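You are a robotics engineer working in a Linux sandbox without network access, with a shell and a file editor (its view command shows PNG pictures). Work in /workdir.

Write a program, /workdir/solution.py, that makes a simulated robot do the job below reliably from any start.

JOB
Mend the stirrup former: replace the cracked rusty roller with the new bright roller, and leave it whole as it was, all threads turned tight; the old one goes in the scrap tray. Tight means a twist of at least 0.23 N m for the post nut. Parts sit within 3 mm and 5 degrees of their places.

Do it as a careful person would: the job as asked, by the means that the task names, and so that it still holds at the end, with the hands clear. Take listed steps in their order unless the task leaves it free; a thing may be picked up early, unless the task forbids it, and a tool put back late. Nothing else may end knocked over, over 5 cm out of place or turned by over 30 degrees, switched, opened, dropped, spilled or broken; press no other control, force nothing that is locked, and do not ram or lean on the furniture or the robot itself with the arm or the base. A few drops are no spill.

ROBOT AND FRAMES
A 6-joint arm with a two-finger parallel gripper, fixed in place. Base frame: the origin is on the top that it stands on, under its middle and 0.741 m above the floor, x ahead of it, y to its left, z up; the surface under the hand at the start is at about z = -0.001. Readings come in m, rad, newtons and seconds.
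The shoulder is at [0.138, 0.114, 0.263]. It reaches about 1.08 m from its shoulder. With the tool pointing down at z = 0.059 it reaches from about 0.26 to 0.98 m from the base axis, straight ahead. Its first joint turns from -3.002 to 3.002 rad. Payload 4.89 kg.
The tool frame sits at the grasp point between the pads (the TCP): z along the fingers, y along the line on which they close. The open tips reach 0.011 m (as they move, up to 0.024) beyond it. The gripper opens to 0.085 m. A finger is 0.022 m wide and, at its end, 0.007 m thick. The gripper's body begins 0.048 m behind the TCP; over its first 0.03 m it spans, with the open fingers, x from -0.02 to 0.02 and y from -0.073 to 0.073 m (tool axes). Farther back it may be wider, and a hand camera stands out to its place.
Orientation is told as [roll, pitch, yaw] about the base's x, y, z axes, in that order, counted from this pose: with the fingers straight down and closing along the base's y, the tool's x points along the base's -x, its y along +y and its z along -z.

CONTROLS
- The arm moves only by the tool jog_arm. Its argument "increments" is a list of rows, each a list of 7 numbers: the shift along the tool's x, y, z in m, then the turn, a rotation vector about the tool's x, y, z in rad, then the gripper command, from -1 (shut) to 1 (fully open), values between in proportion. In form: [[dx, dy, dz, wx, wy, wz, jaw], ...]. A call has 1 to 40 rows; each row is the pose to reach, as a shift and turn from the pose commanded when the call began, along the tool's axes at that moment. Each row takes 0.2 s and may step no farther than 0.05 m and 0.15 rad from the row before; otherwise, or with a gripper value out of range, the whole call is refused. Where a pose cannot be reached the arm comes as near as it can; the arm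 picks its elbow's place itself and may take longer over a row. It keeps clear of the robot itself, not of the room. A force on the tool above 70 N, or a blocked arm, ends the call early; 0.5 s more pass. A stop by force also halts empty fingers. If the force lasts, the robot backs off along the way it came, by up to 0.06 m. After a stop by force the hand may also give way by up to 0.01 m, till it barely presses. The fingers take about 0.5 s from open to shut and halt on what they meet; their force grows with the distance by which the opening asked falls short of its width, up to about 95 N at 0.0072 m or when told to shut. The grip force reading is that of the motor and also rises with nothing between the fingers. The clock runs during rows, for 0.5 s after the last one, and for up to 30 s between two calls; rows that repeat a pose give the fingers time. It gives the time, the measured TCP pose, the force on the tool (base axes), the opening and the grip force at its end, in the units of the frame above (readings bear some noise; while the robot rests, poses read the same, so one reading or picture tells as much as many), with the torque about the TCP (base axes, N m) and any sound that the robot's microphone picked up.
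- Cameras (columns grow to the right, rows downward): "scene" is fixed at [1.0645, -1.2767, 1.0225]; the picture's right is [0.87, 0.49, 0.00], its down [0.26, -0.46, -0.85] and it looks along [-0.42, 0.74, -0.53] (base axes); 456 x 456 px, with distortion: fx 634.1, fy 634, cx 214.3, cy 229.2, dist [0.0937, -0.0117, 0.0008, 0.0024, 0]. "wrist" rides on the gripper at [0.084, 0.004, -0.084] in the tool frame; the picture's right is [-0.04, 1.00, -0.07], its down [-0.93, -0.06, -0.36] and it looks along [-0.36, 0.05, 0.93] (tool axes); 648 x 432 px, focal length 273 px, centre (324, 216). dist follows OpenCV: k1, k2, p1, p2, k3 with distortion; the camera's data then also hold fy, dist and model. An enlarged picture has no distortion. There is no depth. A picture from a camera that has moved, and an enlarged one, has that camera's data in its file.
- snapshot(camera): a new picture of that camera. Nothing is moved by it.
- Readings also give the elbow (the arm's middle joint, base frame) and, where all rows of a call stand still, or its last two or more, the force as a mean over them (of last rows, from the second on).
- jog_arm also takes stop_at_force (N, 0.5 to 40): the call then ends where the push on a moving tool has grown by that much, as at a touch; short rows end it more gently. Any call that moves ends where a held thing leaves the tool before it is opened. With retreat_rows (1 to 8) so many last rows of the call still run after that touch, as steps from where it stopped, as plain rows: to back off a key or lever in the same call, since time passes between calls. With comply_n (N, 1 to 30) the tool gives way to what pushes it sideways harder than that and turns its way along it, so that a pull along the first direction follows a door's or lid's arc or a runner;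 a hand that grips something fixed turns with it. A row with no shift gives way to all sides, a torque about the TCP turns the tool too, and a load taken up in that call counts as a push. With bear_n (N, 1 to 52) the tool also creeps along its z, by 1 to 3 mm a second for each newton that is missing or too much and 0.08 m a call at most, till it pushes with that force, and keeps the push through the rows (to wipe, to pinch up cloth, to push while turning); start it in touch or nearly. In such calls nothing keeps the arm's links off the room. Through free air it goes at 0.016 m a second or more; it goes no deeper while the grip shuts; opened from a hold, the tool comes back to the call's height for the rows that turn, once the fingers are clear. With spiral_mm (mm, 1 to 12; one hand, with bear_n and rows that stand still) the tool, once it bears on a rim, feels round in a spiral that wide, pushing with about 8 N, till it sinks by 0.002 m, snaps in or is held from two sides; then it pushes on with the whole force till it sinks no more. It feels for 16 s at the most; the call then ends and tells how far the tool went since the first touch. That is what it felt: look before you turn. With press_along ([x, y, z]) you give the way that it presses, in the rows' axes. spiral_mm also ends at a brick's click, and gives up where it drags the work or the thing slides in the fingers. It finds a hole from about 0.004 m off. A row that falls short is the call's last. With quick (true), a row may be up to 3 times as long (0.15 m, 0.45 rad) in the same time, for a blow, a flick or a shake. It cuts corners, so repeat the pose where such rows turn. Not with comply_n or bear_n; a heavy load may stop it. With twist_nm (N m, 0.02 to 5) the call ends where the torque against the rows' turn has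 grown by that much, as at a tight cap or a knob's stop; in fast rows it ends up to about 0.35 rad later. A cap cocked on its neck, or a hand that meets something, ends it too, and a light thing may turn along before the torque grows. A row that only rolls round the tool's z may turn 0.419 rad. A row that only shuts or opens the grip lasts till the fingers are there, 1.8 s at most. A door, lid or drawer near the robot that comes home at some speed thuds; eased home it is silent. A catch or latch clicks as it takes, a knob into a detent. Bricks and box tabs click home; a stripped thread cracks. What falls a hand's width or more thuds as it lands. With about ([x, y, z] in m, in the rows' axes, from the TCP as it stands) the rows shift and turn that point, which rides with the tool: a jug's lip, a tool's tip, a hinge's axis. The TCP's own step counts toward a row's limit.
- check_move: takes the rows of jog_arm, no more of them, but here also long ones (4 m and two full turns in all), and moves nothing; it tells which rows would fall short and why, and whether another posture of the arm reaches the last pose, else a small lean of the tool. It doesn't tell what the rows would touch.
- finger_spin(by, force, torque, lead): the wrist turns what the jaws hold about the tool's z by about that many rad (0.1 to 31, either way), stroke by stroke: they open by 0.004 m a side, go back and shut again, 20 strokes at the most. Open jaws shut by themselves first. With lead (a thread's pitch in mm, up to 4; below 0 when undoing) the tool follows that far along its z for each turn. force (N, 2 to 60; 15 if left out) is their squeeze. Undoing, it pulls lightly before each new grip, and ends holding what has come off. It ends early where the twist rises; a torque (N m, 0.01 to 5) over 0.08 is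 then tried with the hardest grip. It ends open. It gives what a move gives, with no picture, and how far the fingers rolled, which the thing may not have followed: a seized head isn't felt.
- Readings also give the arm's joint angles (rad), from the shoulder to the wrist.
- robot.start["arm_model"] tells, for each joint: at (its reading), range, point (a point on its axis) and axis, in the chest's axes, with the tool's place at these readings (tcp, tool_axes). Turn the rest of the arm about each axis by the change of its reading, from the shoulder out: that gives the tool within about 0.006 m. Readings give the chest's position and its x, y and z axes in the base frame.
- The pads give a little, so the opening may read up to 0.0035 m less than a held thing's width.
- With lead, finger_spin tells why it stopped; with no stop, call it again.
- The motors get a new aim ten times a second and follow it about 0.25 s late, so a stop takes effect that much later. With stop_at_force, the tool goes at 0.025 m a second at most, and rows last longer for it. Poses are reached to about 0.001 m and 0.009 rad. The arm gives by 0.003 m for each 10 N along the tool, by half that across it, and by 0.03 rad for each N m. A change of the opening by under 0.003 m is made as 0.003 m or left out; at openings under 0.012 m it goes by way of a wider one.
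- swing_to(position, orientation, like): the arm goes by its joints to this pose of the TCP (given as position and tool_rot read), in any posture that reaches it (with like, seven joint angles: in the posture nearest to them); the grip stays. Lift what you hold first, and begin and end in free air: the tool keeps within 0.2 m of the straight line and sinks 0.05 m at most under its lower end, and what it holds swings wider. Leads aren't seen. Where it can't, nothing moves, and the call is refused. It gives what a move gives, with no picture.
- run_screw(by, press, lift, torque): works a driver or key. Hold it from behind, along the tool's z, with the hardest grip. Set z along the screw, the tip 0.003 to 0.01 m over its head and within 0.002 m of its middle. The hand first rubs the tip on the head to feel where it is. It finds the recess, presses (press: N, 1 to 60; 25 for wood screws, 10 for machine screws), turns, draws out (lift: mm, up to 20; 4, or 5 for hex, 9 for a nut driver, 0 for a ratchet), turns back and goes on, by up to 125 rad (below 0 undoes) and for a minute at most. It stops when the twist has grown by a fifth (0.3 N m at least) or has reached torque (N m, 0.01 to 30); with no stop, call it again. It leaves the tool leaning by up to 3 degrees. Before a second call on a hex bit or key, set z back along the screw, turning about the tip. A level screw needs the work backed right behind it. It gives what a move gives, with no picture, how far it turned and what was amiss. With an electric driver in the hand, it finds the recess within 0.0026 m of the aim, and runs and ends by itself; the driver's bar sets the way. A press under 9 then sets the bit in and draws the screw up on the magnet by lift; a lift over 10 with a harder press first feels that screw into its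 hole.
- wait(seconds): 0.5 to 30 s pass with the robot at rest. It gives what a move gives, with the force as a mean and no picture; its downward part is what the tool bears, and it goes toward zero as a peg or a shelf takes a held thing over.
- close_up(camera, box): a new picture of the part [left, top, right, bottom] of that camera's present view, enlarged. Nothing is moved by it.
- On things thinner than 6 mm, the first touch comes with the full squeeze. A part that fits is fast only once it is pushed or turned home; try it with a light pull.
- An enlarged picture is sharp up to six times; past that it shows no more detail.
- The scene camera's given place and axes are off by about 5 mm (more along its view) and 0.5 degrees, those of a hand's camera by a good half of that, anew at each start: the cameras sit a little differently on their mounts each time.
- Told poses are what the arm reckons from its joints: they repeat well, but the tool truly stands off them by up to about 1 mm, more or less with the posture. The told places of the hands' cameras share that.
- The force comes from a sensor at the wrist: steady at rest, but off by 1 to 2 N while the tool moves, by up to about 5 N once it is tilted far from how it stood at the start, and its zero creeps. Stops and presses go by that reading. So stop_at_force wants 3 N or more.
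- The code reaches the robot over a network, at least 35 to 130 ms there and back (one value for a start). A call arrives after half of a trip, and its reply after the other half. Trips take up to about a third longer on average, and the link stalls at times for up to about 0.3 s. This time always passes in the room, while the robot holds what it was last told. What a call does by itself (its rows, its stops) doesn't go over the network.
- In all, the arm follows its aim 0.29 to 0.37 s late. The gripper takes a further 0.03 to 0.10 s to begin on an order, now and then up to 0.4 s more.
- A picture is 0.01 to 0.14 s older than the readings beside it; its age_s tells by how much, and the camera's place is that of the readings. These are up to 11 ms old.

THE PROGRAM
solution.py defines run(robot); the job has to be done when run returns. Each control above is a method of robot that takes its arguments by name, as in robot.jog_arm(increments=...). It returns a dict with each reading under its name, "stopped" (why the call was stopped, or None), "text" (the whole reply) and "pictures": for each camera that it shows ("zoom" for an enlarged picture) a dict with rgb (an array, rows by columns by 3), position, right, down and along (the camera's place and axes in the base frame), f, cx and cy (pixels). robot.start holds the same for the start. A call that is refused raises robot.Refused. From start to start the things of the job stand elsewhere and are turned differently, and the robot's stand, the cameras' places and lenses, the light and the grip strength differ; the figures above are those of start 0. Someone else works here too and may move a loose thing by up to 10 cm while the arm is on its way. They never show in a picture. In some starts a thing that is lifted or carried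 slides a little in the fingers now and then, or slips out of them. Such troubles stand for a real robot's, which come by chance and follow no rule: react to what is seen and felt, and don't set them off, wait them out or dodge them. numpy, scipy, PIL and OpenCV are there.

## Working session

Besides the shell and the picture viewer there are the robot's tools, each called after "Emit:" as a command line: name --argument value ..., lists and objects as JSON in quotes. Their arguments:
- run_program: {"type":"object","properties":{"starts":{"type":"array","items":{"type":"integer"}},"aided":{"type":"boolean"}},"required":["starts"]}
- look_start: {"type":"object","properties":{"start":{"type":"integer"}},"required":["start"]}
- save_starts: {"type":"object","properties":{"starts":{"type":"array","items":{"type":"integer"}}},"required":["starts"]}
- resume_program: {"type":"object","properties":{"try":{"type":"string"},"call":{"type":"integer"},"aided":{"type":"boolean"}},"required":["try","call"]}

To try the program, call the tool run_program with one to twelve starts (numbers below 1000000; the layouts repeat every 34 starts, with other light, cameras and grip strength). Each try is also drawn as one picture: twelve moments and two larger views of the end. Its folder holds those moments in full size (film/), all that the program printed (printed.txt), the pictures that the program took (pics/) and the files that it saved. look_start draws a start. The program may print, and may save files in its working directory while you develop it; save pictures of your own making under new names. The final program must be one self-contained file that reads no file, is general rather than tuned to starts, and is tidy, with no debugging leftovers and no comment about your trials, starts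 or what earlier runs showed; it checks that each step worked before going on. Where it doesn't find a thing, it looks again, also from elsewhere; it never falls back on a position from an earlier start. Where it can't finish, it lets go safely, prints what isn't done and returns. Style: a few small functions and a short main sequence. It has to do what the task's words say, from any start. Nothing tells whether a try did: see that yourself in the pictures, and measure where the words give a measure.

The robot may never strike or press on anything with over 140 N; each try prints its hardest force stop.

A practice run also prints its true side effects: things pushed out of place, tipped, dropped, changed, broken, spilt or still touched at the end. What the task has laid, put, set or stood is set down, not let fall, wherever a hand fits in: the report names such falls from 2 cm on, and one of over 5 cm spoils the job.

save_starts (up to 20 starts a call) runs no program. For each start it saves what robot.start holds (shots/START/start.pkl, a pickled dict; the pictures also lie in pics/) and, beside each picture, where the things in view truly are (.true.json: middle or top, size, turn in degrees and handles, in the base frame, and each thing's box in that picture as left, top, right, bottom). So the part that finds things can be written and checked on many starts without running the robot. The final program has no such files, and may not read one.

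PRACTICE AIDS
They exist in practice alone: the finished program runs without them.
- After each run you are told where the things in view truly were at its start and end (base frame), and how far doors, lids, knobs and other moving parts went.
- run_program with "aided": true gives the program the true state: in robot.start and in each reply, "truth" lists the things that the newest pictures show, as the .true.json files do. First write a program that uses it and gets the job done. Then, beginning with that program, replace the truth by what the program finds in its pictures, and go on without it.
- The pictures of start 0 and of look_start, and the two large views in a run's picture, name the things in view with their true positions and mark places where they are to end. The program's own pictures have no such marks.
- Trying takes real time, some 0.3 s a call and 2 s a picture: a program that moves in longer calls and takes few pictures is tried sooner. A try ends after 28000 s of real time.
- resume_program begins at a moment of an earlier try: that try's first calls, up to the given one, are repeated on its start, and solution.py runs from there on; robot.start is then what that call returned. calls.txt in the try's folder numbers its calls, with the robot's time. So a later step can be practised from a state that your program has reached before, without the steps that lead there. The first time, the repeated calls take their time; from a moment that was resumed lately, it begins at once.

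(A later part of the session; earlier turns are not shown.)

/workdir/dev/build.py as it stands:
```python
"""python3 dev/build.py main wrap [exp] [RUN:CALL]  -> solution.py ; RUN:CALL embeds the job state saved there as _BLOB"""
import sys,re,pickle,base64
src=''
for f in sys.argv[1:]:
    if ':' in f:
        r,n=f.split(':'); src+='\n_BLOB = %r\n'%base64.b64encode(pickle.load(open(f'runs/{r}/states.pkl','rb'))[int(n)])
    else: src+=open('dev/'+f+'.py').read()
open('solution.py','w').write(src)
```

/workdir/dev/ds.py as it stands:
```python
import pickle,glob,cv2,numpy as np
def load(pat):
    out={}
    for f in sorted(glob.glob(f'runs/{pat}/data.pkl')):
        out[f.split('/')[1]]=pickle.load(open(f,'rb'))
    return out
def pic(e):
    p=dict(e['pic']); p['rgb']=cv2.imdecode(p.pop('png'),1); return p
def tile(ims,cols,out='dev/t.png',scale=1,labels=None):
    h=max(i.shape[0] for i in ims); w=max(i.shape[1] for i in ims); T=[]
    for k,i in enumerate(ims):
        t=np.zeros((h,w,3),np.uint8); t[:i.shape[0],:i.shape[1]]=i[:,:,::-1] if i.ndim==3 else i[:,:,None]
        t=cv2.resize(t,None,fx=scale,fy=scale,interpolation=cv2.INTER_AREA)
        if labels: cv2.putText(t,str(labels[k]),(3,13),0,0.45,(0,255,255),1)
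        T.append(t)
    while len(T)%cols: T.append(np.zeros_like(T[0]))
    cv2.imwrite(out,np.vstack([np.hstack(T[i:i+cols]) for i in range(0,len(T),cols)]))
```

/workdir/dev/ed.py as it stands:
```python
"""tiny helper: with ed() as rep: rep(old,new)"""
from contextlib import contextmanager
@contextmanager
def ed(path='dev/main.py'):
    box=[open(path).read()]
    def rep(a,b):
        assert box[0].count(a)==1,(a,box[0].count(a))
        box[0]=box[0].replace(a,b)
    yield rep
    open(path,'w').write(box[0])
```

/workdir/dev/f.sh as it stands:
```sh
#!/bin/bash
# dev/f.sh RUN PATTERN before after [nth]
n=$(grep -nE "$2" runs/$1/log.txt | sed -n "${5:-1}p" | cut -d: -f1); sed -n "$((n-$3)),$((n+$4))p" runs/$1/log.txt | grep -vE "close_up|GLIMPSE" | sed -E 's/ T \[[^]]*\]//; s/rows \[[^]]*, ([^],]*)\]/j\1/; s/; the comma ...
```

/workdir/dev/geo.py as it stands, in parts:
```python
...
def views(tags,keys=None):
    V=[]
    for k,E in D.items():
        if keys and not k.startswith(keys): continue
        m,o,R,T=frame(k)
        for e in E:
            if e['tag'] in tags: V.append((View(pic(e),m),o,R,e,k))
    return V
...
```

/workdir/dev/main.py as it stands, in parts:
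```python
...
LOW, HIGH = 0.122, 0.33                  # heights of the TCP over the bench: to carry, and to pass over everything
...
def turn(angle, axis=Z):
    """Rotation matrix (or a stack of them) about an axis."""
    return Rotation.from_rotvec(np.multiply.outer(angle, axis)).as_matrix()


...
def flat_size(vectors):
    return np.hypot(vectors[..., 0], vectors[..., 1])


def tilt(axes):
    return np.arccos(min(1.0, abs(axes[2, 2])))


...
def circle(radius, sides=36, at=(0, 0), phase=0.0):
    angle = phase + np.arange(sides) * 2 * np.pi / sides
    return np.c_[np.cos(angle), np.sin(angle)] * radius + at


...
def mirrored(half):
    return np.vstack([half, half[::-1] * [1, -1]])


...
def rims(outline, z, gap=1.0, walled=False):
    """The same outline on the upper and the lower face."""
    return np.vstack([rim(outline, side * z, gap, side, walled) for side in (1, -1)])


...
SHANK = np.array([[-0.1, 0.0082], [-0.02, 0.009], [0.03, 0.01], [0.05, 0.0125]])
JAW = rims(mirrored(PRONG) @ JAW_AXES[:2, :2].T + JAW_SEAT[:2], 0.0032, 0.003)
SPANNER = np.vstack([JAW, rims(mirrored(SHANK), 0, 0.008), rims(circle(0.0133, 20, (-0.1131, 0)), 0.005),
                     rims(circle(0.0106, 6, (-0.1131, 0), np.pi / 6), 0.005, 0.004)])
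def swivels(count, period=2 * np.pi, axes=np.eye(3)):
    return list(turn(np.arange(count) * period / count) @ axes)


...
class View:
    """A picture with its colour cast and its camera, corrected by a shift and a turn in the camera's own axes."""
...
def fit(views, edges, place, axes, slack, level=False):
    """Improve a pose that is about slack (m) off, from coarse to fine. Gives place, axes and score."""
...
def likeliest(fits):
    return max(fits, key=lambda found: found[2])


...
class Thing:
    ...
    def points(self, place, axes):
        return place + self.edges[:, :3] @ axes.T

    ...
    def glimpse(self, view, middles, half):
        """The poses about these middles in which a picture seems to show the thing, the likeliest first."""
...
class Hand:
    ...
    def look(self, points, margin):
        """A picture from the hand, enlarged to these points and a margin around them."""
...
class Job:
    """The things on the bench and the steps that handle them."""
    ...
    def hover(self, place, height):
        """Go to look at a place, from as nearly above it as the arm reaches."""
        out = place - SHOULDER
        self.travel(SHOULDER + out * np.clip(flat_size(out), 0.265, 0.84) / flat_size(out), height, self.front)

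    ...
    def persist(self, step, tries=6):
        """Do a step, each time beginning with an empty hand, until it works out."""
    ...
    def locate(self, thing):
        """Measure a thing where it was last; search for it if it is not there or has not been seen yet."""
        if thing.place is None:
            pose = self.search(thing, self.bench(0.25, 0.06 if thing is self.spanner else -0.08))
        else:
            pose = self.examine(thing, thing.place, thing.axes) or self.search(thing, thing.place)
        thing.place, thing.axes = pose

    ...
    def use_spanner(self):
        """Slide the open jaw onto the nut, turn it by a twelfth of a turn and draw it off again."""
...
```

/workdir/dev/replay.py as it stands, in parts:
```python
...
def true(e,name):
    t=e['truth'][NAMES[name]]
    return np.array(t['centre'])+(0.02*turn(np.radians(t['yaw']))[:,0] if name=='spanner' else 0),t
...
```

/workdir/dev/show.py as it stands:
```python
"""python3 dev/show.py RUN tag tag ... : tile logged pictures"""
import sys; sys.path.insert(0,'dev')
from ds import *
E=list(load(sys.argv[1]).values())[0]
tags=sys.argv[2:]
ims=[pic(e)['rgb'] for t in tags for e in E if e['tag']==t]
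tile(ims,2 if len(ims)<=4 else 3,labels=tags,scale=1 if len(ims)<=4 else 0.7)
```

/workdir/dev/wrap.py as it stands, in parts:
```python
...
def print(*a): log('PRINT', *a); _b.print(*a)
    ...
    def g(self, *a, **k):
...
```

```bash
cd /workdir && python3 dev/jaw.py "038_*"; grep -h "  JAW" runs/038_*/log.txt | cut -c1-120; grep -hE "\] 10 3 \[|since the first" runs/038_*/log.txt | sed 's/.*-> t/t/' | cut -c1-230; grep -E "(GLIMPSE|EXAMINE) spanner|PRINT" runs/038_start132/log.txt | grep -vE "0 none" | cut -c1-150 | head -24
```

```text
start109 89 went 34.7 -> 34.7 in 0 score 0.60 seat in hand [72.6 -3.3 21.2] seat-post [-36.1   0.2  75.5] yaw-nut: true 0.1 fit 0.2 hand -1.7 way -1.2 tt 3 w 0.0186
start109 128 went 19.7 -> 21.2 in 1 score 0.57 seat in hand [71.3 -3.7 13.6] seat-post [-36.2  -0.4  76.6] yaw-nut: true 1.0 fit -0.6 hand -1.1 way 2.0 tt 2 w 0.0186
start109 167 went 17.1 -> 23.8 in 1 score 0.53 seat in hand [71.9 -3.6 15.6] seat-post [-36.4   0.3  74.1] yaw-nut: true 0.9 fit -1.0 hand -1.4 way 0.1 tt 3 w 0.0186
start109 206 went 17.6 -> 36.1 in 1 score 0.57 seat in hand [70.8 -3.2 14.8] seat-post [-36.4  -0.3  75.3] yaw-nut: true 1.0 fit -0.6 hand -1.1 way 0.5 tt 2 w 0.0186
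start132 267 went 34.6 -> 34.6 in 0 score 0.56 seat in hand [86.3 -4.1 23.2] seat-post [-36.5   0.2  75.6] yaw-nut: true 1.0 fit 1.0 hand -0.8 way 0.0 tt 2 w 0.018
start25 63 went 34.3 -> 34.3 in 0 score 0.53 seat in hand [71.5 -2.4 22.1] seat-post [-35.6   0.2  75.2] yaw-nut: true 0.6 fit -2.2 hand -1.0 way -1.0 tt 2 w 0.0189
start25 102 went 35.6 -> 35.6 in 0 score 0.59 seat in hand [77.1 -3.5 19.3] seat-post [-36.5   0.3  76. ] yaw-nut: true 1.0 fit 0.9 hand -1.2 way 0.3 tt 1 w 0.0183
start3 63 went 19.4 -> 38.0 in 1 score 0.54 seat in hand [72.7 -3.2 14.7] seat-post [-36.9   0.4  75.8] yaw-nut: true 1.0 fit -0.1 hand -1.4 way 0.6 tt 2 w 0.0188
start3 103 went 20.0 -> 20.8 in 1 score 0.50 seat in hand [72.3 -3.4 13.1] seat-post [-36.2   0.   76.7] yaw-nut: true 1.0 fit 0.5 hand -1.2 way -0.2 tt 4 w 0.0188
start3 142 went 34.8 -> 34.8 in 0 score 0.50 seat in hand [71.9 -3.8 10.1] seat-post [-35.5   1.4  75.8] yaw-nut: true 1.0 fit 1.2 hand -1.7 way -2.0 tt 5 w 0.0188
  JAW [0.55 0.54 0.55 0.34 0.39 0.34] [ 0.46  0.52  0.45 13.51  0.17 13.68]
  JAW [0.61 0.61 0.61 0.34 0.4  0.34] [ 4.67  4.65  4.66 17.64  3.33 17.64]
  JAW [0.57 0.57 0.57 0.43 0.4  0.45] [-7.2  -7.2  -7.21 -9.4  -8.82 -8.34]
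  JAW [0.58 0.58 0.58 0.43 0.39 0.39] [2.36 2.36 2.36 0.63 0.52 0.74]
  JAW [0.53 0.53 0.53 0.4  0.4  0.42] [-5.68 -5.66 -5.66 -5.12 -5.1  -5.45]
  JAW [0.53 0.54 0.53 0.39 0.39 0.39] [4.71 2.73 4.72 4.71 4.87 4.58]
  JAW [0.56 0.56 0.56 0.36 0.38 0.36] [-3.63 -3.62 -3.61  7.49  4.67  7.39]
  JAW [0.57 0.57 0.57 0.39 0.42 0.4 ] [2.35 2.36 2.36 9.82 2.22 7.17]
  JAW [0.53 0.47 0.53 0.36 0.26 0.36] [ 3.92  6.01  3.9   5.92 -3.4   5.92]
  JAW [0.56 0.56 0.56 0.36 0.36 0.31] [ 2.47  2.47  2.47  4.65  4.68 15.39]
  JAW [0.54 0.54 0.54 0.41 0.19 0.41] [  1.65   1.66   1.65   1.22 -13.93   1.22]
  JAW [0.53 0.53 0.52 0.33 0.37 0.32] [ 3.68  3.78  3.53 15.33  9.78 15.6 ]
  JAW [0.53 0.51 0.53 0.43 0.43 0.43] [0.23 0.32 0.21 0.1  0.13 0.16]
  JAW [0.59 0.59 0.59 0.37 0.39 0.41] [1.91 1.94 1.93 2.01 2.11 2.26]
  JAW [0.51 0.51 0.51 0.36 0.36 0.36] [0.61 0.6  0.6  0.6  0.59 0.64]
  JAW [0.54 0.54 0.54 0.42 0.42 0.42] [8.06 8.07 8.07 7.75 7.74 7.73]
  JAW [0.49 0.49 0.49 0.34 0.34 0.36] [-5.69 -5.67 -5.68 -3.24 -3.17 -4.83]
  JAW [0.5  0.5  0.5  0.37 0.37 0.34] [2.53 2.52 2.53 4.5  4.43 4.29]
  JAW [0.54 0.54 0.54 0.35 0.4  0.4 ] [-7.77 -7.76 -7.77 -7.33 -7.25 -7.33]
  JAW [0.5  0.5  0.5  0.38 0.34 0.38] [3.34 3.34 3.35 4.27 3.64 4.25]
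t 234.7 p [0.3844, -0.1076, 0.0827] r [-0.004, -0.004, -2.098] F [-2.7, -8.7, 0.9] T [0.04, 0.1, -0.06] w 0.0186 g 47.7 
     | the tool went since the first touch: [-0.0007, 0.0016, -0.0009]
t 321.2 p [0.3577, -0.0848, 0.0844] r [0.035, -0.04, -2.511] F [-10.2, -7.8, 0.6] T [0.09, 0.21, 0.17] w 0.0186 g 49.7 
     | the tool went since the first touch: [0.0035, 0.005, 0.0001]
t 396.0 p [0.4182, -0.1008, 0.0853] r [0.003, -0.023, -1.663] F [0.2, -1.5, -0.2] T [0.18, 0.09, 0.03] w 0.0186 g 46.8 stopped in row 3: it sank and bears again, or is held from two sides; the commanded pose is now the measured on
     | the tool went since the first touch: [-0.004, 0.0179, 0.0]
t 106.3 p [0.4329, -0.6006, 0.0908] r [0.004, -0.098, -0.199] F [3.1, -0.2, -0.1] T [0.08, 0.12, -0.04] w 0.0188 g 62.4 stopped in row 3: it sank and bears again, or is held from two sides; the commanded pose is now the measured o
     | the tool went since the first touch: [-0.0186, -0.0012, -0.0001]
t 194.4 p [0.4353, -0.639, 0.0889] r [0.021, -0.035, -0.68] F [6.0, -3.9, -3.5] T [-0.06, -0.3, -0.06] w 0.0188 g 69.9 
     | the tool went since the first touch: [-0.0009, -0.0003, 0.0025]
  GLIMPSE spanner half 0.1 [0.46 0.3  0.25] [0.39 0.27 0.24] 3 err [-3.06 -0.13  1.6 ] tilt 2.7 (true 5) warm 0.05 0.7s
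  GLIMPSE spanner half 0.025 [0.46 0.26 0.24] [0.43 0.24 0.19] 2 err [-1.48 -4.32  4.63] tilt 5.0 (true 5) warm 0.07 0.6s
  EXAMINE spanner high True score 0.44 err [-2.47 -1.95 -0.43] tilt 6.7 (true 5)
  GLIMPSE spanner half 0.025 [0.44 0.28 0.24] [0.42 0.24 0.19] 2 err [ -2.13 -11.54  27.77] tilt 4.2 (true 5) warm 0.06 0.7s
  EXAMINE spanner low False score 0.26 err [ -2.38 -11.59  27.39] tilt 4.2 (true 5)
  GLIMPSE spanner half 0.025 [0.29 0.27 0.21] [0.27 0.21 0.17] 1 err [-19.77  48.2  -16.12] tilt 11.7 (true 5) warm 0.07 0.6s
  EXAMINE spanner high False score 0.16 err [-21.05  49.55 -22.08] tilt 11.7 (true 5)
  GLIMPSE spanner half 0.1 [0.25 0.22 0.21] [0.28 0.28 0.25] 1 err [-86.42 -52.59  -6.44] tilt 4.7 (true 5) warm 0.07 0.7s
  EXAMINE spanner high False score 0.24 err [-115.74  -21.23   -7.92] tilt 8.2 (true 5)
  GLIMPSE spanner half 0.1 [0.3  0.22 0.16] [0.29 0.27 0.22] 2 err [42.47 28.71  1.63] tilt 6.3 (true 5) warm 0.05 0.8s
  EXAMINE spanner high False score 0.22 err [53.05 47.36 -0.45] tilt 4.9 (true 5)
  EXAMINE spanner high False score 0.21 err [161.04 153.58  16.25] tilt 8.4 (true 5)
  GLIMPSE spanner half 0.1 [0.3  0.26 0.26] [0.3  0.28 0.26] 3 err [-312.78  208.33   36.7 ] tilt 8.4 (true 5) warm 0.10 0.7s
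  GLIMPSE spanner half 0.025 [0.32 0.25 0.23] [0.32 0.26 0.22] 1 err [-322.7   205.59   33.3 ] tilt 2.1 (true 5) warm 0.18 0.6s
  EXAMINE spanner high False score 0.21 err [-321.42  203.28   39.33] tilt 3.9 (true 5)
  EXAMINE spanner high False score 0.23 err [-308.24  236.56   14.38] tilt 3.7 (true 5)
  GLIMPSE spanner half 0.1 [0.32 0.28 0.24] [0.32 0.3  0.23] 2 err [-288.85   71.91   -1.33] tilt 9.6 (true 5) warm 0.08 0.7s
  GLIMPSE spanner half 0.025 [0.29 0.27 0.23] [0.3  0.29 0.17] 2 err [-290.6    82.35  -21.95] tilt 12.6 (true 5) warm 0.29 0.7s
  EXAMINE spanner high False score 0.28 err [-285.47   73.93   -4.36] tilt 20.0 (true 5)
  GLIMPSE spanner half 0.025 [0.28 0.2  0.17] [0.29 0.19 0.18] 1 err [-317.29   99.05   -7.25] tilt 9.3 (true 5) warm 0.15 0.6s
  EXAMINE spanner high False score 0.27 err [-317.72   97.46   -4.94] tilt 13.8 (true 5)
  GLIMPSE spanner half 0.1 [0.31 0.24 0.22] [0.3  0.29 0.21] 1 err [-312.42  199.97   21.65] tilt 1.9 (true 5) warm 0.11 0.8s
  GLIMPSE spanner half 0.025 [0.32 0.24 0.21] [0.3  0.25 0.25] 1 err [-322.39  205.01   35.44] tilt 2.9 (true 5) warm 0.32 0.7s
  EXAMINE spanner high False score 0.19 err [-321.75  203.91   38.31] tilt 3.4 (true 5)
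```

```bash
cd /workdir && grep -nE "EXAMINE spanner (low|high True)|PRINT|> straddle" runs/038_start132/log.txt | cut -c1-130; dev/f.sh 038_start132 "did not get down" 7 0 | cut -c1-250; python3 dev/show.py 038_start132 42 44 47 50
```

```text
64:  EXAMINE spanner high True score 0.44 err [-2.47 -1.95 -0.43] tilt 6.7 (true 5)
72:  EXAMINE spanner low False score 0.26 err [ -2.38 -11.59  27.39] tilt 4.2 (true 5)
172:PRINT Setback: the spanner was not found.
192:  EXAMINE spanner high True score 0.45 err [-2.47 -2.21  0.22] tilt 6.6 (true 5)
200:  EXAMINE spanner low True score 0.31 err [-3.74 -1.37  4.26] tilt 2.1 (true 5)
201:> straddle spanner
214:  EXAMINE spanner low True score 0.38 err [-4.43 -4.25  6.11] tilt 2.7 (true 5)
215:PRINT Setback: the fingers did not get down beside the spanner.
232:  EXAMINE spanner low False score 0.28 err [ -2.28 -12.35  27.11] tilt 4.3 (true 5)
243:  EXAMINE spanner high True score 0.34 err [-3.76 -4.5   5.65] tilt 3.7 (true 5)
251:  EXAMINE spanner low False score 0.26 err [ -2.08 -11.37  23.42] tilt 2.9 (true 5)
343:  EXAMINE spanner low False score 0.25 err [ -2.19 -12.05  27.79] tilt 4.1 (true 5)
354:  EXAMINE spanner high True score 0.47 err [-2.51 -2.38 -0.63] tilt 7.3 (true 5)
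362:  EXAMINE spanner low True score 0.33 err [-3.75 -1.48  4.09] tilt 2.4 (true 5)
363:PRINT Setback: the spanner was not found.
380:  EXAMINE spanner low True score 0.33 err [-3.9  -1.1   4.63] tilt 1.9 (true 5)
381:> straddle spanner
416:  EXAMINE spanner low True score 0.38 err [-3.7  -3.47  5.89] tilt 3.0 (true 5)
417:PRINT used
138 jog_arm 8 j-0.2235 -> t 203.9 p [0.7946, -0.2013, 0.1913] r [0.002, 0.003, 0.913] F [-0.2, 0.4, 0.1] w 0.0333 g 0.0 
140 jog_arm 3 j-0.2235 -> t 206.2 p [0.7233, -0.1547, 0.1908] r [-0.002, 0.001, 0.915] F [0.2, 0.0, 0.3] w 0.0333 g 0.0 
141 jog_arm 1 j-0.2235 -> t 207.1 p [0.7234, -0.1548, 0.1837] r [0.0, 0.003, 0.915] F [0.3, 0.2, 0.6] w 0.0333 g 0.1 
  EXAMINE spanner low True score 0.38 err [-4.43 -4.25  6.11] tilt 2.7 (true 5)
PRINT Setback: the fingers did not get down beside the spanner.
```

View /workdir/dev/t.png

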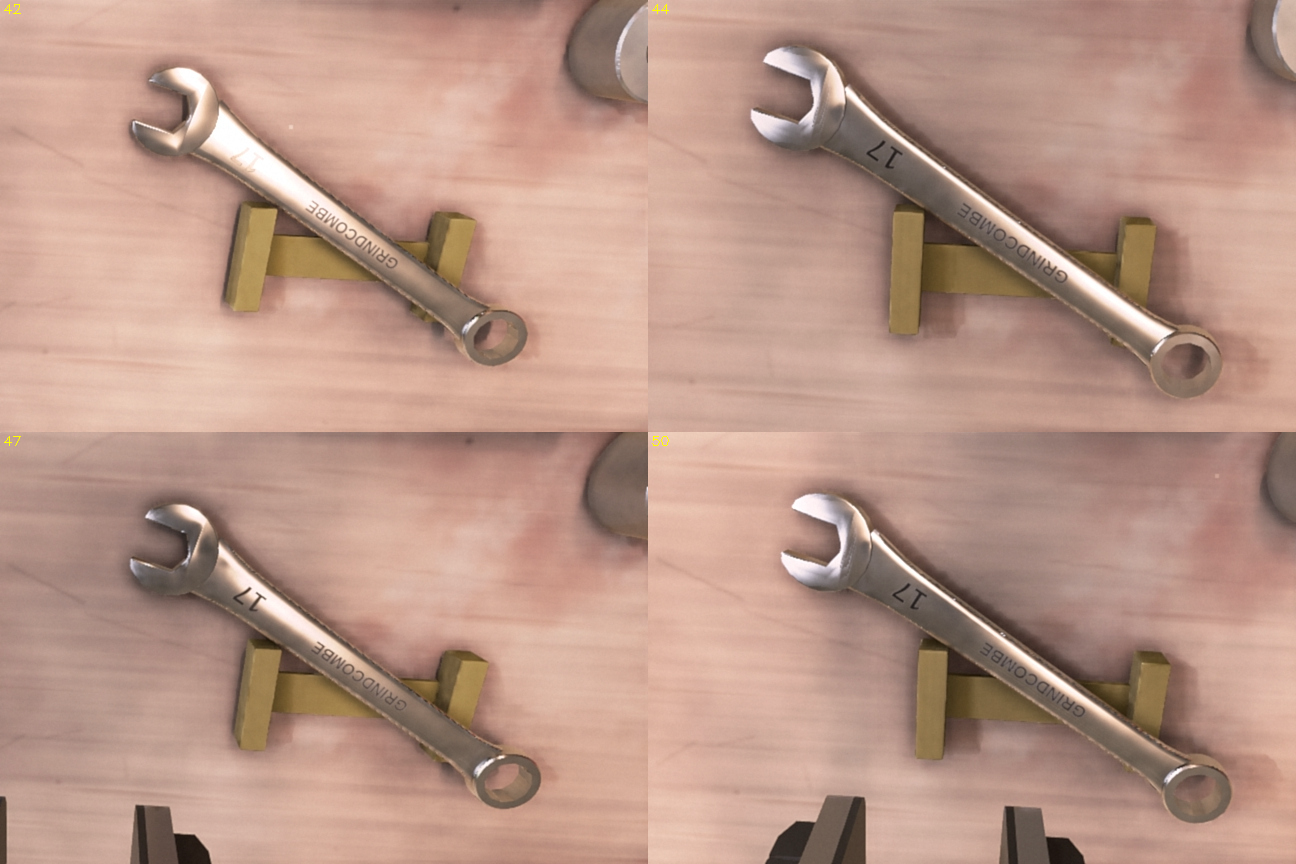

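```bash
cd /workdir && cat > /tmp/x.py <<'EOF'
import sys; sys.path.insert(0,'dev')
from replay import *
th=TH['spanner']; base=th.stances
dips=[([a for d in (0,.11,-.11) for a in swivels(72,axes=turn(d,Y)@turn(f,X))],False) for f in (0,np.pi)]
for pat in sys.argv[1:]:
  for k,E in load(pat).items():
    n=0
    for e,f in zip(E,E[1:]):
        if not(e.get('thing')=='spanner' and e['half']<0.05 and 'thing' not in f): continue
        c,t=true(e,'spanner')
        if flat_size(c-e['middles'][0])>0.02: continue
        n+=1
        if n>5: break
        vs=[View(pic(x),e['mount']) for x in (e,f)]; out=[]
        show=lambda p,a,s:'%.2f z%5.1f t%4.1f%s'%(s,(p-c)[2]*1e3,np.degrees(tilt(a)),'F' if a[2,2]<0 else ' ')
        for st in base,dips:
            th.stances=st; g=th.glimpse(vs[0],e['middles'],0.025)
            if not g: out.append('none'); continue
            p,a=g[0]; out.append(show(*fit(vs,SPANNER,p,a,0.0015)))
            q=vs[0].eye+(p-vs[0].eye)*(e['middles'][0][2]-vs[0].eye[2])/(p[2]-vs[0].eye[2])
            out.append(show(*fit(vs,SPANNER,q,a,0.005)))
        print(k[4:],e['tag'].rjust(3),t['tilt'],' | '.join(out),flush=True)
EOF
(timeout 560 python3 /tmp/x.py "038_*" 031_start6 > /tmp/a.txt &) ; timeout 560 python3 /tmp/x.py "036_*" "025_*" > /tmp/b.txt; sleep 15; cat /tmp/a.txt /tmp/b.txt
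```

```text
start109  42 2 0.40 z -0.4 t 1.7  | 0.40 z  0.0 t 1.6  | 0.40 z -0.4 t 1.7  | 0.40 z -0.2 t 1.6 
start109  47 2 0.42 z  2.0 t 1.5  | 0.42 z  1.9 t 1.2  | 0.42 z  2.0 t 1.5  | 0.42 z  1.9 t 1.4 
start109  61 7 0.39 z -0.8 t 7.2  | 0.39 z -0.8 t 7.0  | 0.39 z -0.8 t 7.2  | 0.39 z -0.8 t 7.0 
start109  73 7 0.42 z -1.0 t 6.9  | 0.42 z -1.1 t 6.9  | 0.42 z -1.0 t 6.9  | 0.42 z -1.1 t 6.9 
start109 100 2 0.45 z  2.6 t 0.4  | 0.45 z  2.5 t 0.5  | 0.45 z  2.6 t 0.4  | 0.45 z  2.5 t 0.5 
start132  42 5 0.44 z -0.2 t 6.9  | 0.44 z -0.3 t 7.1  | 0.37 z -0.2 t 5.2F | 0.38 z -0.2 t 5.3F
start132  47 5 0.33 z  2.2 t 4.1  | 0.42 z  0.2 t 6.0  | 0.42 z  0.3 t 5.7  | 0.42 z  0.4 t 5.6 
start132 124 5 0.45 z  0.2 t 6.6  | 0.45 z  0.2 t 6.7  | 0.37 z -0.4 t 5.6F | 0.37 z -0.1 t 7.6F
start132 129 5 0.32 z  6.1 t 2.0  | 0.43 z  1.0 t 4.8  | 0.38 z  5.3 t 3.6  | 0.43 z  1.0 t 4.8 
start132 139 5 0.32 z  4.5 t 2.4  | 0.43 z -1.2 t 7.3  | 0.36 z  0.6 t 4.5F | 0.37 z  0.5 t 6.4F
start25  42 7 0.40 z -0.3 t 6.9  | 0.40 z -0.3 t 6.9  | 0.40 z -0.3 t 6.9  | 0.40 z -0.3 t 6.9 
start25  47 7 0.35 z -0.4 t 6.2  | 0.35 z -0.5 t 6.2  | 0.35 z -0.4 t 6.2  | 0.35 z -0.5 t 6.2 
start25  74 6 0.35 z -1.9 t 8.1  | 0.37 z -1.1 t 6.1  | 0.37 z -1.0 t 6.2  | 0.37 z -1.1 t 6.2 
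start25  86 6 0.36 z -1.4 t 6.1  | 0.36 z -1.4 t 6.0  | 0.36 z -1.4 t 6.1  | 0.36 z -1.4 t 6.0 
start25 113 6 0.29 z  0.0 t10.8  | 0.35 z -1.1 t 6.4  | 0.35 z -1.1 t 6.4  | 0.35 z -1.1 t 6.5 
start3  42 2 0.39 z  1.4 t 2.6  | 0.39 z  1.3 t 2.8  | 0.42 z  1.9 t 3.1F | 0.42 z  1.7 t 1.7F
start3  47 2 0.43 z  1.9 t 1.0  | 0.42 z  1.6 t 0.3  | 0.42 z  1.6 t 0.3  | 0.43 z  1.6 t 0.6 
start3  75 2 0.45 z  2.3 t 0.6  | 0.45 z  2.2 t 0.5  | 0.34 z  2.1 t 4.9F | 0.33 z  1.9 t 3.8F
start3  87 2 0.39 z  0.8 t 0.4  | 0.39 z  0.8 t 1.0  | 0.39 z  0.8 t 0.4  | 0.39 z  0.8 t 1.0 
start3 114 9 0.46 z -1.8 t 9.3  | 0.46 z -1.7 t 9.3  | 0.46 z -1.7 t 9.3  | 0.46 z -1.7 t 9.3 
start6  76 2 0.39 z  1.5 t 1.1  | 0.39 z  1.5 t 0.3  | 0.39 z  1.5 t 0.9  | 0.39 z  1.5 t 0.5 
start6  81 2 0.48 z  2.1 t 1.4  | 0.48 z  2.1 t 1.4  | 0.48 z  2.1 t 1.4  | 0.48 z  2.1 t 1.4 
start6 108 2 0.45 z  1.6 t 2.3  | 0.45 z  1.6 t 2.2  | 0.45 z  1.6 t 2.3  | 0.45 z  1.6 t 2.2 
start6 364 2 0.47 z  2.1 t 0.8  | 0.47 z  2.1 t 0.7  | 0.47 z  2.1 t 0.7  | 0.47 z  2.1 t 0.8 
start109  42 2 0.29 z  5.8 t 1.9  | 0.40 z  0.0 t 3.1  | 0.29 z  5.8 t 1.9  | 0.40 z  0.0 t 3.1 
start109  47 2 0.41 z  1.8 t 1.5  | 0.42 z  1.6 t 0.5  | 0.41 z  1.8 t 1.5  | 0.42 z  1.7 t 0.5 
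start109  73 2 0.42 z  1.1 t 2.9  | 0.42 z  1.0 t 2.9  | 0.36 z  1.4 t 6.2  | 0.42 z  1.1 t 2.9 
start109  85 2 0.44 z  1.3 t 2.4  | 0.44 z  1.3 t 2.4  | 0.44 z  1.3 t 2.3  | 0.44 z  1.3 t 2.4 
start109 111 2 0.43 z  1.5 t 3.0  | 0.43 z  1.5 t 2.8  | 0.43 z  1.5 t 3.0  | 0.43 z  1.5 t 2.8 
start132  42 5 0.46 z -0.7 t 5.9  | 0.46 z -0.4 t 7.7  | 0.35 z -1.0 t 6.1F | 0.35 z -1.0 t 6.2F
start132  47 5 0.42 z  0.2 t 4.8  | 0.41 z -0.0 t 5.3  | 0.42 z  0.2 t 4.8  | 0.41 z -0.0 t 5.3 
start132  57 5 0.27 z 26.8 t 3.7  | 0.44 z  0.2 t 6.0  | 0.44 z  0.2 t 6.1  | 0.44 z  0.2 t 6.0 
start132  69 5 0.31 z  5.2 t 2.2  | 0.43 z -0.9 t 6.1  | 0.42 z -0.7 t 6.0  | 0.42 z -0.7 t 5.9 
start132  95 5 0.27 z 25.4 t 4.2  | 0.43 z -0.9 t 7.3  | 0.38 z  0.7 t 4.8F | 0.38 z  0.5 t 6.1F
start25  42 7 0.41 z -0.7 t 7.2  | 0.41 z -0.7 t 7.2  | 0.41 z -0.7 t 7.2  | 0.41 z -0.7 t 7.2 
start25  47 7 0.36 z -0.3 t 6.0  | 0.36 z -0.4 t 6.1  | 0.36 z -0.3 t 6.0  | 0.36 z -0.4 t 6.1 
start25  73 7 0.38 z -1.6 t 7.6F | 0.38 z -1.6 t 7.6F | 0.38 z -1.6 t 7.6F | 0.38 z -1.6 t 7.6F
start25  85 7 0.38 z -1.2 t 6.4  | 0.38 z -1.1 t 6.3  | 0.38 z -1.2 t 6.4  | 0.38 z -1.1 t 6.3 
start25 111 7 0.35 z -0.3 t 6.3  | 0.35 z -0.4 t 6.2  | 0.35 z -0.4 t 6.3  | 0.35 z -0.4 t 6.2 
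start26  42 2 0.28 z  6.8 t 5.3  | 0.28 z  2.2 t 8.4  | 0.28 z  6.8 t 5.3  | 0.28 z  2.2 t 8.4 
start26  47 2 0.31 z  1.0 t 1.5  | 0.31 z  1.0 t 2.2  | 0.31 z  1.0 t 1.5  | 0.31 z  1.0 t 2.2 
start26  74 2 0.18 z  7.6 t 3.3  | 0.34 z  0.5 t 2.7  | 0.18 z  7.6 t 3.3  | 0.34 z  0.5 t 2.7 
start26  86 2 0.30 z -2.1 t 2.3  | 0.30 z  0.6 t 1.1  | 0.30 z -2.1 t 2.3  | 0.30 z  0.6 t 1.1 
start26 139 7 0.40 z  2.2 t10.0  | 0.41 z  2.3 t13.8  | 0.40 z  2.2 t 8.7  | 0.41 z  0.4 t19.0 
start2  71 2 0.41 z  0.3 t 3.4  | 0.42 z  0.1 t 3.7  | 0.41 z  0.3 t 3.4  | 0.42 z  0.1 t 3.7 
start2  76 2 0.46 z  2.3 t 1.4  | 0.46 z  2.4 t 1.3  | 0.46 z  2.3 t 1.4  | 0.46 z  2.4 t 1.3 
start2  95 176 0.45 z  0.9 t 5.1F | 0.45 z  0.9 t 5.2F | 0.45 z  0.9 t 5.1F | 0.45 z  0.9 t 5.2F
start2 100 176 0.43 z  1.6 t 5.2F | 0.43 z  1.6 t 5.1F | 0.43 z  1.5 t 5.2F | 0.43 z  1.5 t 5.1F
start2 117 178 0.47 z  1.0 t 2.8F | 0.47 z  1.1 t 2.8F | 0.47 z  1.0 t 2.8F | 0.47 z  1.1 t 2.8F
```

```bash
cd /workdir && cat > /tmp/x.py <<'EOF'
import sys; sys.path.insert(0,'dev')
from replay import *
th=TH['spanner']
def model(gap,bore):
    return np.vstack([JAW, rims(mirrored(SHANK), 0, gap), rims(circle(0.0133, 20, (-0.1131, 0)), 0.005),
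       rims(circle(0.0106, 6, (-0.1131, 0), np.pi / 6), 0.005, bore)])
th.edges=m=model(float(sys.argv[1]),float(sys.argv[2]))
T,F,G,GF=[],[],[],[]; flips=0
for pat in ('03[678]_*','031_start6'):
  for k,E in load(pat).items():
    n=nf=0
    for e,f in zip(E,E[1:]):
        if e.get('thing')!='spanner': continue
        c,t=true(e,'spanner'); near=flat_size(c-e['middles'][0])<0.02
        if e['half']>0.05:
            if np.abs(c-e['middles'][0])[:2].max()<0.1:
                g=th.glimpse(View(pic(e),e['mount']),e['middles'],0.1); G.append(next((i for i,(p,a) in enumerate(g) if flat_size(p-c)<0.02),-1))
            continue
        if 'thing' in f: continue
        n+=near; nf+=not near
        if (near and n>4) or (not near and nf>40): continue
        vs=[View(pic(x),e['mount']) for x in (e,f)]
        g=th.glimpse(vs[0],e['middles'],0.025)
        if not g: (T if near else F).append(0); continue
        p,a=g[0]; q=vs[0].eye+(p-vs[0].eye)*(e['middles'][0][2]-vs[0].eye[2])/(p[2]-vs[0].eye[2])
        p,a,s=likeliest([fit(vs,m,p,a,0.0015),fit(vs,m,q,a,0.005)]); flips+=near and a[2,2]<0
        (T if near else F).append(s)
print(sys.argv[1:],'rank',G,'\ntrue',np.sort(T)[:10],len(T),'flips',flips,'\nfalse',np.sort(F)[::-1][:12],len(F))
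EOF
(timeout 570 python3 /tmp/x.py 0.008 0.004 > /tmp/a.txt &) ; timeout 570 python3 /tmp/x.py 0.016 0.004 > /tmp/b.txt; sleep 5; cat /tmp/a.txt /tmp/b.txt
```

```text
['0.016', '0.004'] rank [-1, 0, 0, 0, 0, 0, -1, -1, -1, 0, -1, 0, 0, 0, 0, 0, 0, 0] 
true [0.3  0.31 0.34 0.35 0.36 0.36 0.36 0.37 0.37 0.38] 44 flips 2 
false [0.39 0.37 0.3  0.28 0.27 0.26 0.26 0.26 0.26 0.25 0.25 0.24] 23
```

```bash
cd /workdir && sleep 20; cat /tmp/a.txt; grep -hE "EXAMINE spanner (high|low) True" runs/03[678]_*/log.txt | awk '{gsub(/\[/," "); gsub(/\]/," "); if ($8*$8+$9*$9>200) print}' | cut -c1-120;  grep -hE "GLIMPSE spanner half 0.1" runs/03[678]_*/log.txt | wc -l
```

```text
['0.008', '0.004'] rank [0, 0, 0, 0, 0, 0, 0, 0, 0, 0, 0, 0, 0, 0, 0, 0, 0, 0] 
true [0.28 0.3  0.31 0.34 0.35 0.36 0.36 0.37 0.37 0.38] 44 flips 1 
false [0.3  0.3  0.3  0.29 0.28 0.28 0.27 0.26 0.26 0.24 0.23 0.23] 23
81
```

```bash
cd /workdir && python3 - <<'EOF'
import sys; sys.path.insert(0,'dev')
from ed import ed
with ed() as rep:
    rep('''        for place, axes in thing.glimpse(views[0], [place], 0.025)[:1]:
            self.hover(place, min(HIGH, height + 0.5 * thing.radius * (thing.radius > 0.05)))
            views.append(self.hand.look(thing.points(place, axes), 0.015))
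            place, axes, score = likeliest(fit(views, thing.edges, place, axes, 0.0015, level)
                                           for level in (True, False))
''','''        for seen, axes in thing.glimpse(views[0], [place], 0.025)[:1]:
            self.hover(seen, min(HIGH, height + 0.5 * thing.radius * (thing.radius > 0.05)))
            views.append(self.hand.look(thing.points(seen, axes), 0.015))
            sight = seen - views[0].eye
            at_expected_height = seen + sight * (place[2] - seen[2]) / sight[2]
            place, axes, score = likeliest([fit(views, thing.edges, seen, axes, 0.0015, True),
                                            fit(views, thing.edges, seen, axes, 0.0015),
                                            fit(views, thing.edges, at_expected_height, axes, thing.radius / 25)])
''')
EOF
cat > dev/expF.py <<'EOF'

def _run(robot):
    job = Job(robot)
    job.persist(job.find_former); job.persist(job.calibrate); job.locate(job.tray)
    orbit = job.hand.orbit
    job.hand.orbit = lambda *a, **k: ''
    def once():
        job.locate(job.nut)
        try: job.use_spanner()
        finally: job.persist(job.stow_spanner, 3)
    for k in range(3):
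        if k == 2: job.hand.orbit = orbit
        with suppress(Setback): job.persist(once, 2); print('used')
EOF
python3 dev/build.py main wrap expF; awk 'length>120' dev/main.py
```

```text
(no output)
```

Emit:
run_program --starts '[109,132,26,16]' --aided true

```text
start 109: the program ran to its end; ended at 297 s after 156 calls; force stops 0; side effects: none; picture: runs/039_start109/film.png
truly, at the start (base frame, m): bright roller middle [0.504, -0.19, 0.009], turned 149.0 degrees; brass collar middle [0.421, -0.029, 0.054], turned -48.0 degrees; post nut middle [0.421, -0.029, 0.063], turned -48.0 degrees; cracked rusty roller middle [0.421, -0.029, 0.031], turned -48.0 degrees; mend tray top [0.609, -0.29, -0.003], turned -45.0 degrees; stirrup former lever middle [0.377, 0.054, 0.013], turned to 0.0 degrees (shut 0.0, open 100.0); leaflet middle [0.793, -0.012, 0.126], turned -32.0 degrees
truly, at the end (base frame, m): bright roller middle [0.504, -0.19, 0.009], turned 149.0 degrees; brass collar middle [0.421, -0.029, 0.054], turned -48.0 degrees; post nut middle [0.421, -0.029, 0.064], turned -20.0 degrees; cracked rusty roller middle [0.421, -0.029, 0.031], turned -48.0 degrees; mend tray top [0.609, -0.29, -0.003], turned -45.0 degrees; combination spanner middle [0.649, -0.17, 0.012], turned -16.0 degrees; scrap tray middle [0.609, -0.29, 0.011], turned -45.0 degrees; leaflet middle [0.793, -0.012, 0.126], turned -32.0 degrees; stirrup former lever middle [0.377, 0.054, 0.013], turned to 0.0 degrees (shut 0.0, open 100.0)
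truly, parts that move: stirrup former lever turns from 0 (shut) to 100 (open) degrees: 0 at the start, 0 to 0 on the way, 0 at the end
used
used
used

start 132: the program ran to its end; ended at 270 s after 159 calls; force stops 0; side effects: none; picture: runs/039_start132/film.png
truly, at the start (base frame, m): bright roller middle [0.576, -0.121, 0.014], turned 53.0 degrees; brass collar middle [0.45, 0.007, 0.059], turned -38.0 degrees; post nut middle [0.45, 0.007, 0.068], turned -38.0 degrees; cracked rusty roller middle [0.45, 0.007, 0.036], turned -38.0 degrees; mend tray top [0.612, -0.247, 0.002], turned 141.0 degrees; scrap tray middle [0.612, -0.247, 0.016], turned 141.0 degrees; stirrup former lever middle [0.392, 0.081, 0.018], turned to 0.0 degrees (shut 0.0, open 100.0); combination spanner middle [0.718, -0.125, 0.012], turned -68.0 degrees
truly, at the end (base frame, m): bright roller middle [0.576, -0.121, 0.014], turned 53.0 degrees; mend tray top [0.612, -0.247, 0.002], turned 141.0 degrees; combination spanner middle [0.718, -0.125, 0.012], turned -68.0 degrees; scrap tray middle [0.612, -0.247, 0.016], turned 141.0 degrees; leaflet middle [0.816, 0.084, 0.131], turned -29.0 degrees; stirrup former lever middle [0.392, 0.081, 0.018], turned to 0.0 degrees (shut 0.0, open 100.0)
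truly, parts that move: stirrup former lever turns from 0 (shut) to 100 (open) degrees: 0 at the start, 0 to 0 on the way, 0 at the end
Setback: the fingers did not get down beside the spanner.
Setback: the fingers did not get down beside the spanner.
used
used

start 26: the program ran to its end; ended at 301 s after 171 calls; force stops 0; side effects: none; picture: runs/039_start26/film.png
truly, at the start (base frame, m): bright roller middle [0.539, -0.002, 0.011], turned -105.0 degrees; brass collar middle [0.405, -0.063, 0.055], turned -47.0 degrees; post nut middle [0.405, -0.063, 0.065], turned -47.0 degrees; cracked rusty roller middle [0.405, -0.063, 0.032], turned -47.0 degrees; mend tray top [0.536, -0.363, -0.001], turned -33.0 degrees; scrap tray middle [0.536, -0.363, 0.012], turned -33.0 degrees
truly, at the end (base frame, m): bright roller middle [0.539, -0.002, 0.011], turned -105.0 degrees; brass collar middle [0.405, -0.063, 0.055], turned -47.0 degrees; cracked rusty roller middle [0.405, -0.063, 0.032], turned -47.0 degrees; mend tray top [0.536, -0.363, -0.001], turned -33.0 degrees; combination spanner middle [0.618, -0.181, 0.014], turned -101.0 degrees; scrap tray middle [0.536, -0.363, 0.012], turned -33.0 degrees; leaflet middle [0.803, -0.007, 0.127], turned -46.0 degrees; stirrup former lever middle [0.359, 0.018, 0.014], turned to 0.0 degrees (shut 0.0, open 100.0)
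truly, parts that move: stirrup former lever turns from 0 (shut) to 100 (open) degrees: 0 at the start, 0 to 0 on the way, 0 at the end
used
used
used

start 16: the program ran to its end; ended at 262 s after 160 calls; force stops 0; side effects: none; picture: runs/039_start16/film.png
truly, at the start (base frame, m): bright roller middle [0.289, -0.169, 0.01], turned 81.0 degrees; brass collar middle [0.357, -0.025, 0.054], turned -48.0 degrees; post nut middle [0.357, -0.025, 0.064], turned -48.0 degrees; cracked rusty roller middle [0.357, -0.025, 0.032], turned -48.0 degrees; mend tray top [0.407, -0.257, -0.002], turned -21.0 degrees; leaflet middle [0.628, 0.174, 0.127], turned -50.0 degrees; stirrup former lever middle [0.313, 0.057, 0.013], turned to 0.0 degrees (shut 0.0, open 100.0)
truly, at the end (base frame, m): bright roller middle [0.289, -0.169, 0.01], turned 81.0 degrees; brass collar middle [0.357, -0.025, 0.054], turned -48.0 degrees; post nut middle [0.357, -0.025, 0.064], turned -18.0 degrees; cracked rusty roller middle [0.357, -0.025, 0.032], turned -48.0 degrees; combination spanner middle [0.599, -0.205, 0.007], turned -74.0 degrees; scrap tray middle [0.407, -0.257, 0.012], turned -21.0 degrees; leaflet middle [0.628, 0.174, 0.127], turned -50.0 degrees; stirrup former lever middle [0.313, 0.057, 0.013], turned to 0.0 degrees (shut 0.0, open 100.0)
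truly, parts that move: stirrup former lever turns from 0 (shut) to 100 (open) degrees: 0 at the start, 0 to 0 on the way, 0 at the end
used
Setback: the fingers did not get down beside the spanner.
Setback: the fingers did not get down beside the spanner.
used
```

```bash
cd /workdir && python3 dev/jaw.py "039_*" | cut -c1-190; for r in 039_start132 039_start16; do echo $r; grep "  CAL" runs/$r/log.txt | grep -o "post.*"; grep -B1 -A6 "> straddle spanner" runs/$r/log.txt | grep -E "EXAMINE|\] 5 ->" | sed 's/rows \[.*\] 5 ->//' | cut -c1-170; done
```

```text
start109 63 went 17.6 -> 36.6 in 1 score 0.58 seat in hand [71.7 -3.5 15.9] seat-post [-36.    0.9  75.9] yaw-nut: true -0.1 fit 0.4 hand -1.2 way 0.1 tt 3 w 0.0186
start109 102 went 16.9 -> 35.0 in 1 score 0.59 seat in hand [70.8 -3.6 14.3] seat-post [-35.9   0.5  75. ] yaw-nut: true 0.0 fit -2.5 hand -1.5 way -1.1 tt 2 w 0.0186
start109 141 went 17.1 -> 35.7 in 1 score 0.58 seat in hand [71.3 -3.7 15.5] seat-post [-36.1   0.   75.5] yaw-nut: true 1.0 fit -2.3 hand -1.3 way -0.2 tt 2 w 0.0186
start132 107 went 34.4 -> 34.4 in 0 score 0.59 seat in hand [85.4 -3.  19.8] seat-post [-35.6   0.5  75.2] yaw-nut: true 1.0 fit -1.1 hand -1.1 way -0.0 tt 3 w 0.018
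start132 145 went 35.0 -> 35.0 in 0 score 0.57 seat in hand [85.9 -2.8 19.7] seat-post [-36.6  -0.4  76.6] yaw-nut: true 1.0 fit -1.0 hand -1.1 way 0.3 tt 2 w 0.018
start16 63 went 18.2 -> 36.9 in 1 score 0.57 seat in hand [71.2 -2.9 17.9] seat-post [-36.    0.6  75.1] yaw-nut: true 1.0 fit 0.7 hand -0.8 way -0.6 tt 2 w 0.0188
start16 146 went 35.4 -> 35.4 in 0 score 0.53 seat in hand [86.1 -3.2 20.7] seat-post [-36.7   0.   76.1] yaw-nut: true 1.0 fit 0.1 hand -1.2 way -0.3 tt 2 w 0.0179
start26 63 went 34.8 -> 34.8 in 0 score 0.50 seat in hand [70.5 -1.7 11.9] seat-post [-35.6  -0.5  75.6] yaw-nut: true -0.1 fit -2.8 hand -0.8 way -0.0 tt 2 w 0.0188
start26 119 went 35.6 -> 35.6 in 0 score 0.50 seat in hand [72.3 -2.1 11. ] seat-post [-36.   -0.9  75.5] yaw-nut: true 1.0 fit -1.6 hand -0.6 way 1.0 tt 3 w 0.0188
start26 156 went 27.6 -> 41.2 in 1 score 0.47 seat in hand [70.7 -3.2 19.1] seat-post [-36.3   0.5  75.7] yaw-nut: true 2.2 fit -0.0 hand -0.7 way -1.7 tt 4 w 0.0188
039_start132
post [449.47   7.2   -1.41] cast 0.09
  EXAMINE spanner low True score 0.42 err [-2.22 -1.49 -0.36] tilt 6.3 (true 5)
53 jog_arm 16  t 74.8 p [0.7235, -0.145, 0.0434] r [0.0, 0.002, 1.939] F [-0.2, 0.1, 0.7] T [0.01, -0.03, 0.01] w 0.0333 g 0.0 
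54 jog_arm 9  t 76.5 p [0.7235, -0.145, 0.0375] r [0.0, 0.0, 1.939] F [-0.8, 0.0, 1.5] T [-0.02, -0.01, 0.01] w 0.0333 g 0.2 stopped in row 6: the force on the tool chang
  EXAMINE spanner low True score 0.38 err [ 0.81 -0.35  0.  ] tilt 7.6 (true 5)
75 jog_arm 16  t 105.5 p [0.7323, -0.1579, 0.0433] r [0.003, -0.002, 1.972] F [0.4, -0.3, 0.5] T [0.07, 0.07, 0.0] w 0.0333 g 0.0 
76 jog_arm 9  t 107.2 p [0.7327, -0.158, 0.0375] r [0.002, -0.002, 1.972] F [-0.1, -0.1, 0.6] T [0.01, -0.02, 0.01] w 0.0333 g 0.1 stopped in row 5: the force on the tool
  EXAMINE spanner low True score 0.42 err [-2.03 -1.76 -0.58] tilt 6.5 (true 5)
97 jog_arm 16  t 136.1 p [0.7186, -0.1319, 0.0427] r [0.001, 0.0, 1.939] F [0.3, 0.0, 0.6] T [0.02, 0.05, 0.02] w 0.0333 g 0.2 
98 jog_arm 9  t 138.6 p [0.7178, -0.1317, 0.026] r [0.001, 0.0, 1.939] F [0.3, -0.1, 0.7] T [0.01, 0.06, 0.0] w 0.0333 g 0.0 
  EXAMINE spanner low True score 0.43 err [-1.78 -1.36  0.07] tilt 5.2 (true 5)
135 jog_arm 16  t 212.0 p [0.7187, -0.1312, 0.0435] r [-0.002, 0.002, 1.944] F [0.2, -0.1, 0.7] T [0.04, 0.04, 0.0] w 0.0315 g 0.0 
136 jog_arm 9  t 214.5 p [0.7183, -0.1308, 0.0263] r [-0.002, 0.002, 1.944] F [0.3, 0.1, 0.5] T [0.0, 0.05, -0.01] w 0.0315 g 0.0 
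039_start16
post [356.58 -24.99  -6.01] cast 0.06
  EXAMINE spanner low True score 0.41 err [-2.27 -0.82  1.24] tilt 3.7 (true 2)
53 jog_arm 15  t 72.0 p [0.6104, -0.2218, 0.0455] r [-0.002, 0.002, 1.941] F [0.4, 0.3, 0.2] T [-0.07, 0.05, 0.01] w 0.0333 g 0.0 
54 jog_arm 9  t 74.5 p [0.6107, -0.2213, 0.0327] r [-0.003, 0.002, 1.941] F [0.1, 0.6, 1.7] T [-0.12, 0.05, 0.0] w 0.0333 g 0.0 stopped in row 9: the force on the tool ch
  EXAMINE spanner low True score 0.43 err [-2.79 -1.12 -0.99] tilt 5.4 (true 6)
92 jog_arm 16  t 146.6 p [0.597, -0.2246, 0.0386] r [0.007, -0.005, 1.883] F [1.0, 0.2, 0.9] T [-0.04, 0.13, 0.01] w 0.0333 g 0.0 
93 jog_arm 9  t 148.3 p [0.597, -0.2249, 0.0328] r [0.007, -0.003, 1.883] F [1.1, 0.5, 1.8] T [-0.08, 0.14, 0.02] w 0.0333 g 0.1 stopped in row 6: the force on the tool c
  EXAMINE spanner low True score 0.41 err [-2.75 -1.09 -0.93] tilt 5.5 (true 6)
114 jog_arm 16  t 176.8 p [0.6023, -0.2392, 0.0385] r [-0.002, -0.005, 1.876] F [1.1, 0.4, 1.1] T [-0.08, 0.16, 0.02] w 0.0333 g 0.1 
115 jog_arm 9  t 178.6 p [0.6019, -0.2386, 0.0325] r [-0.002, -0.007, 1.876] F [0.0, 0.6, 1.0] T [-0.06, 0.03, 0.02] w 0.0333 g 0.1 stopped in row 6: the force on the too
  EXAMINE spanner low True score 0.42 err [-2.62 -0.96 -1.52] tilt 5.2 (true 6)
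136 jog_arm 16  t 206.8 p [0.594, -0.211, 0.0382] r [0.0, 0.002, 1.878] F [0.4, 0.2, 0.5] T [-0.04, 0.07, 0.01] w 0.0333 g 0.0 
137 jog_arm 9  t 209.3 p [0.5935, -0.2102, 0.0211] r [0.0, 0.002, 1.878] F [0.9, 0.4, 1.1] T [-0.06, 0.13, 0.02] w 0.0333 g 0.1 
```

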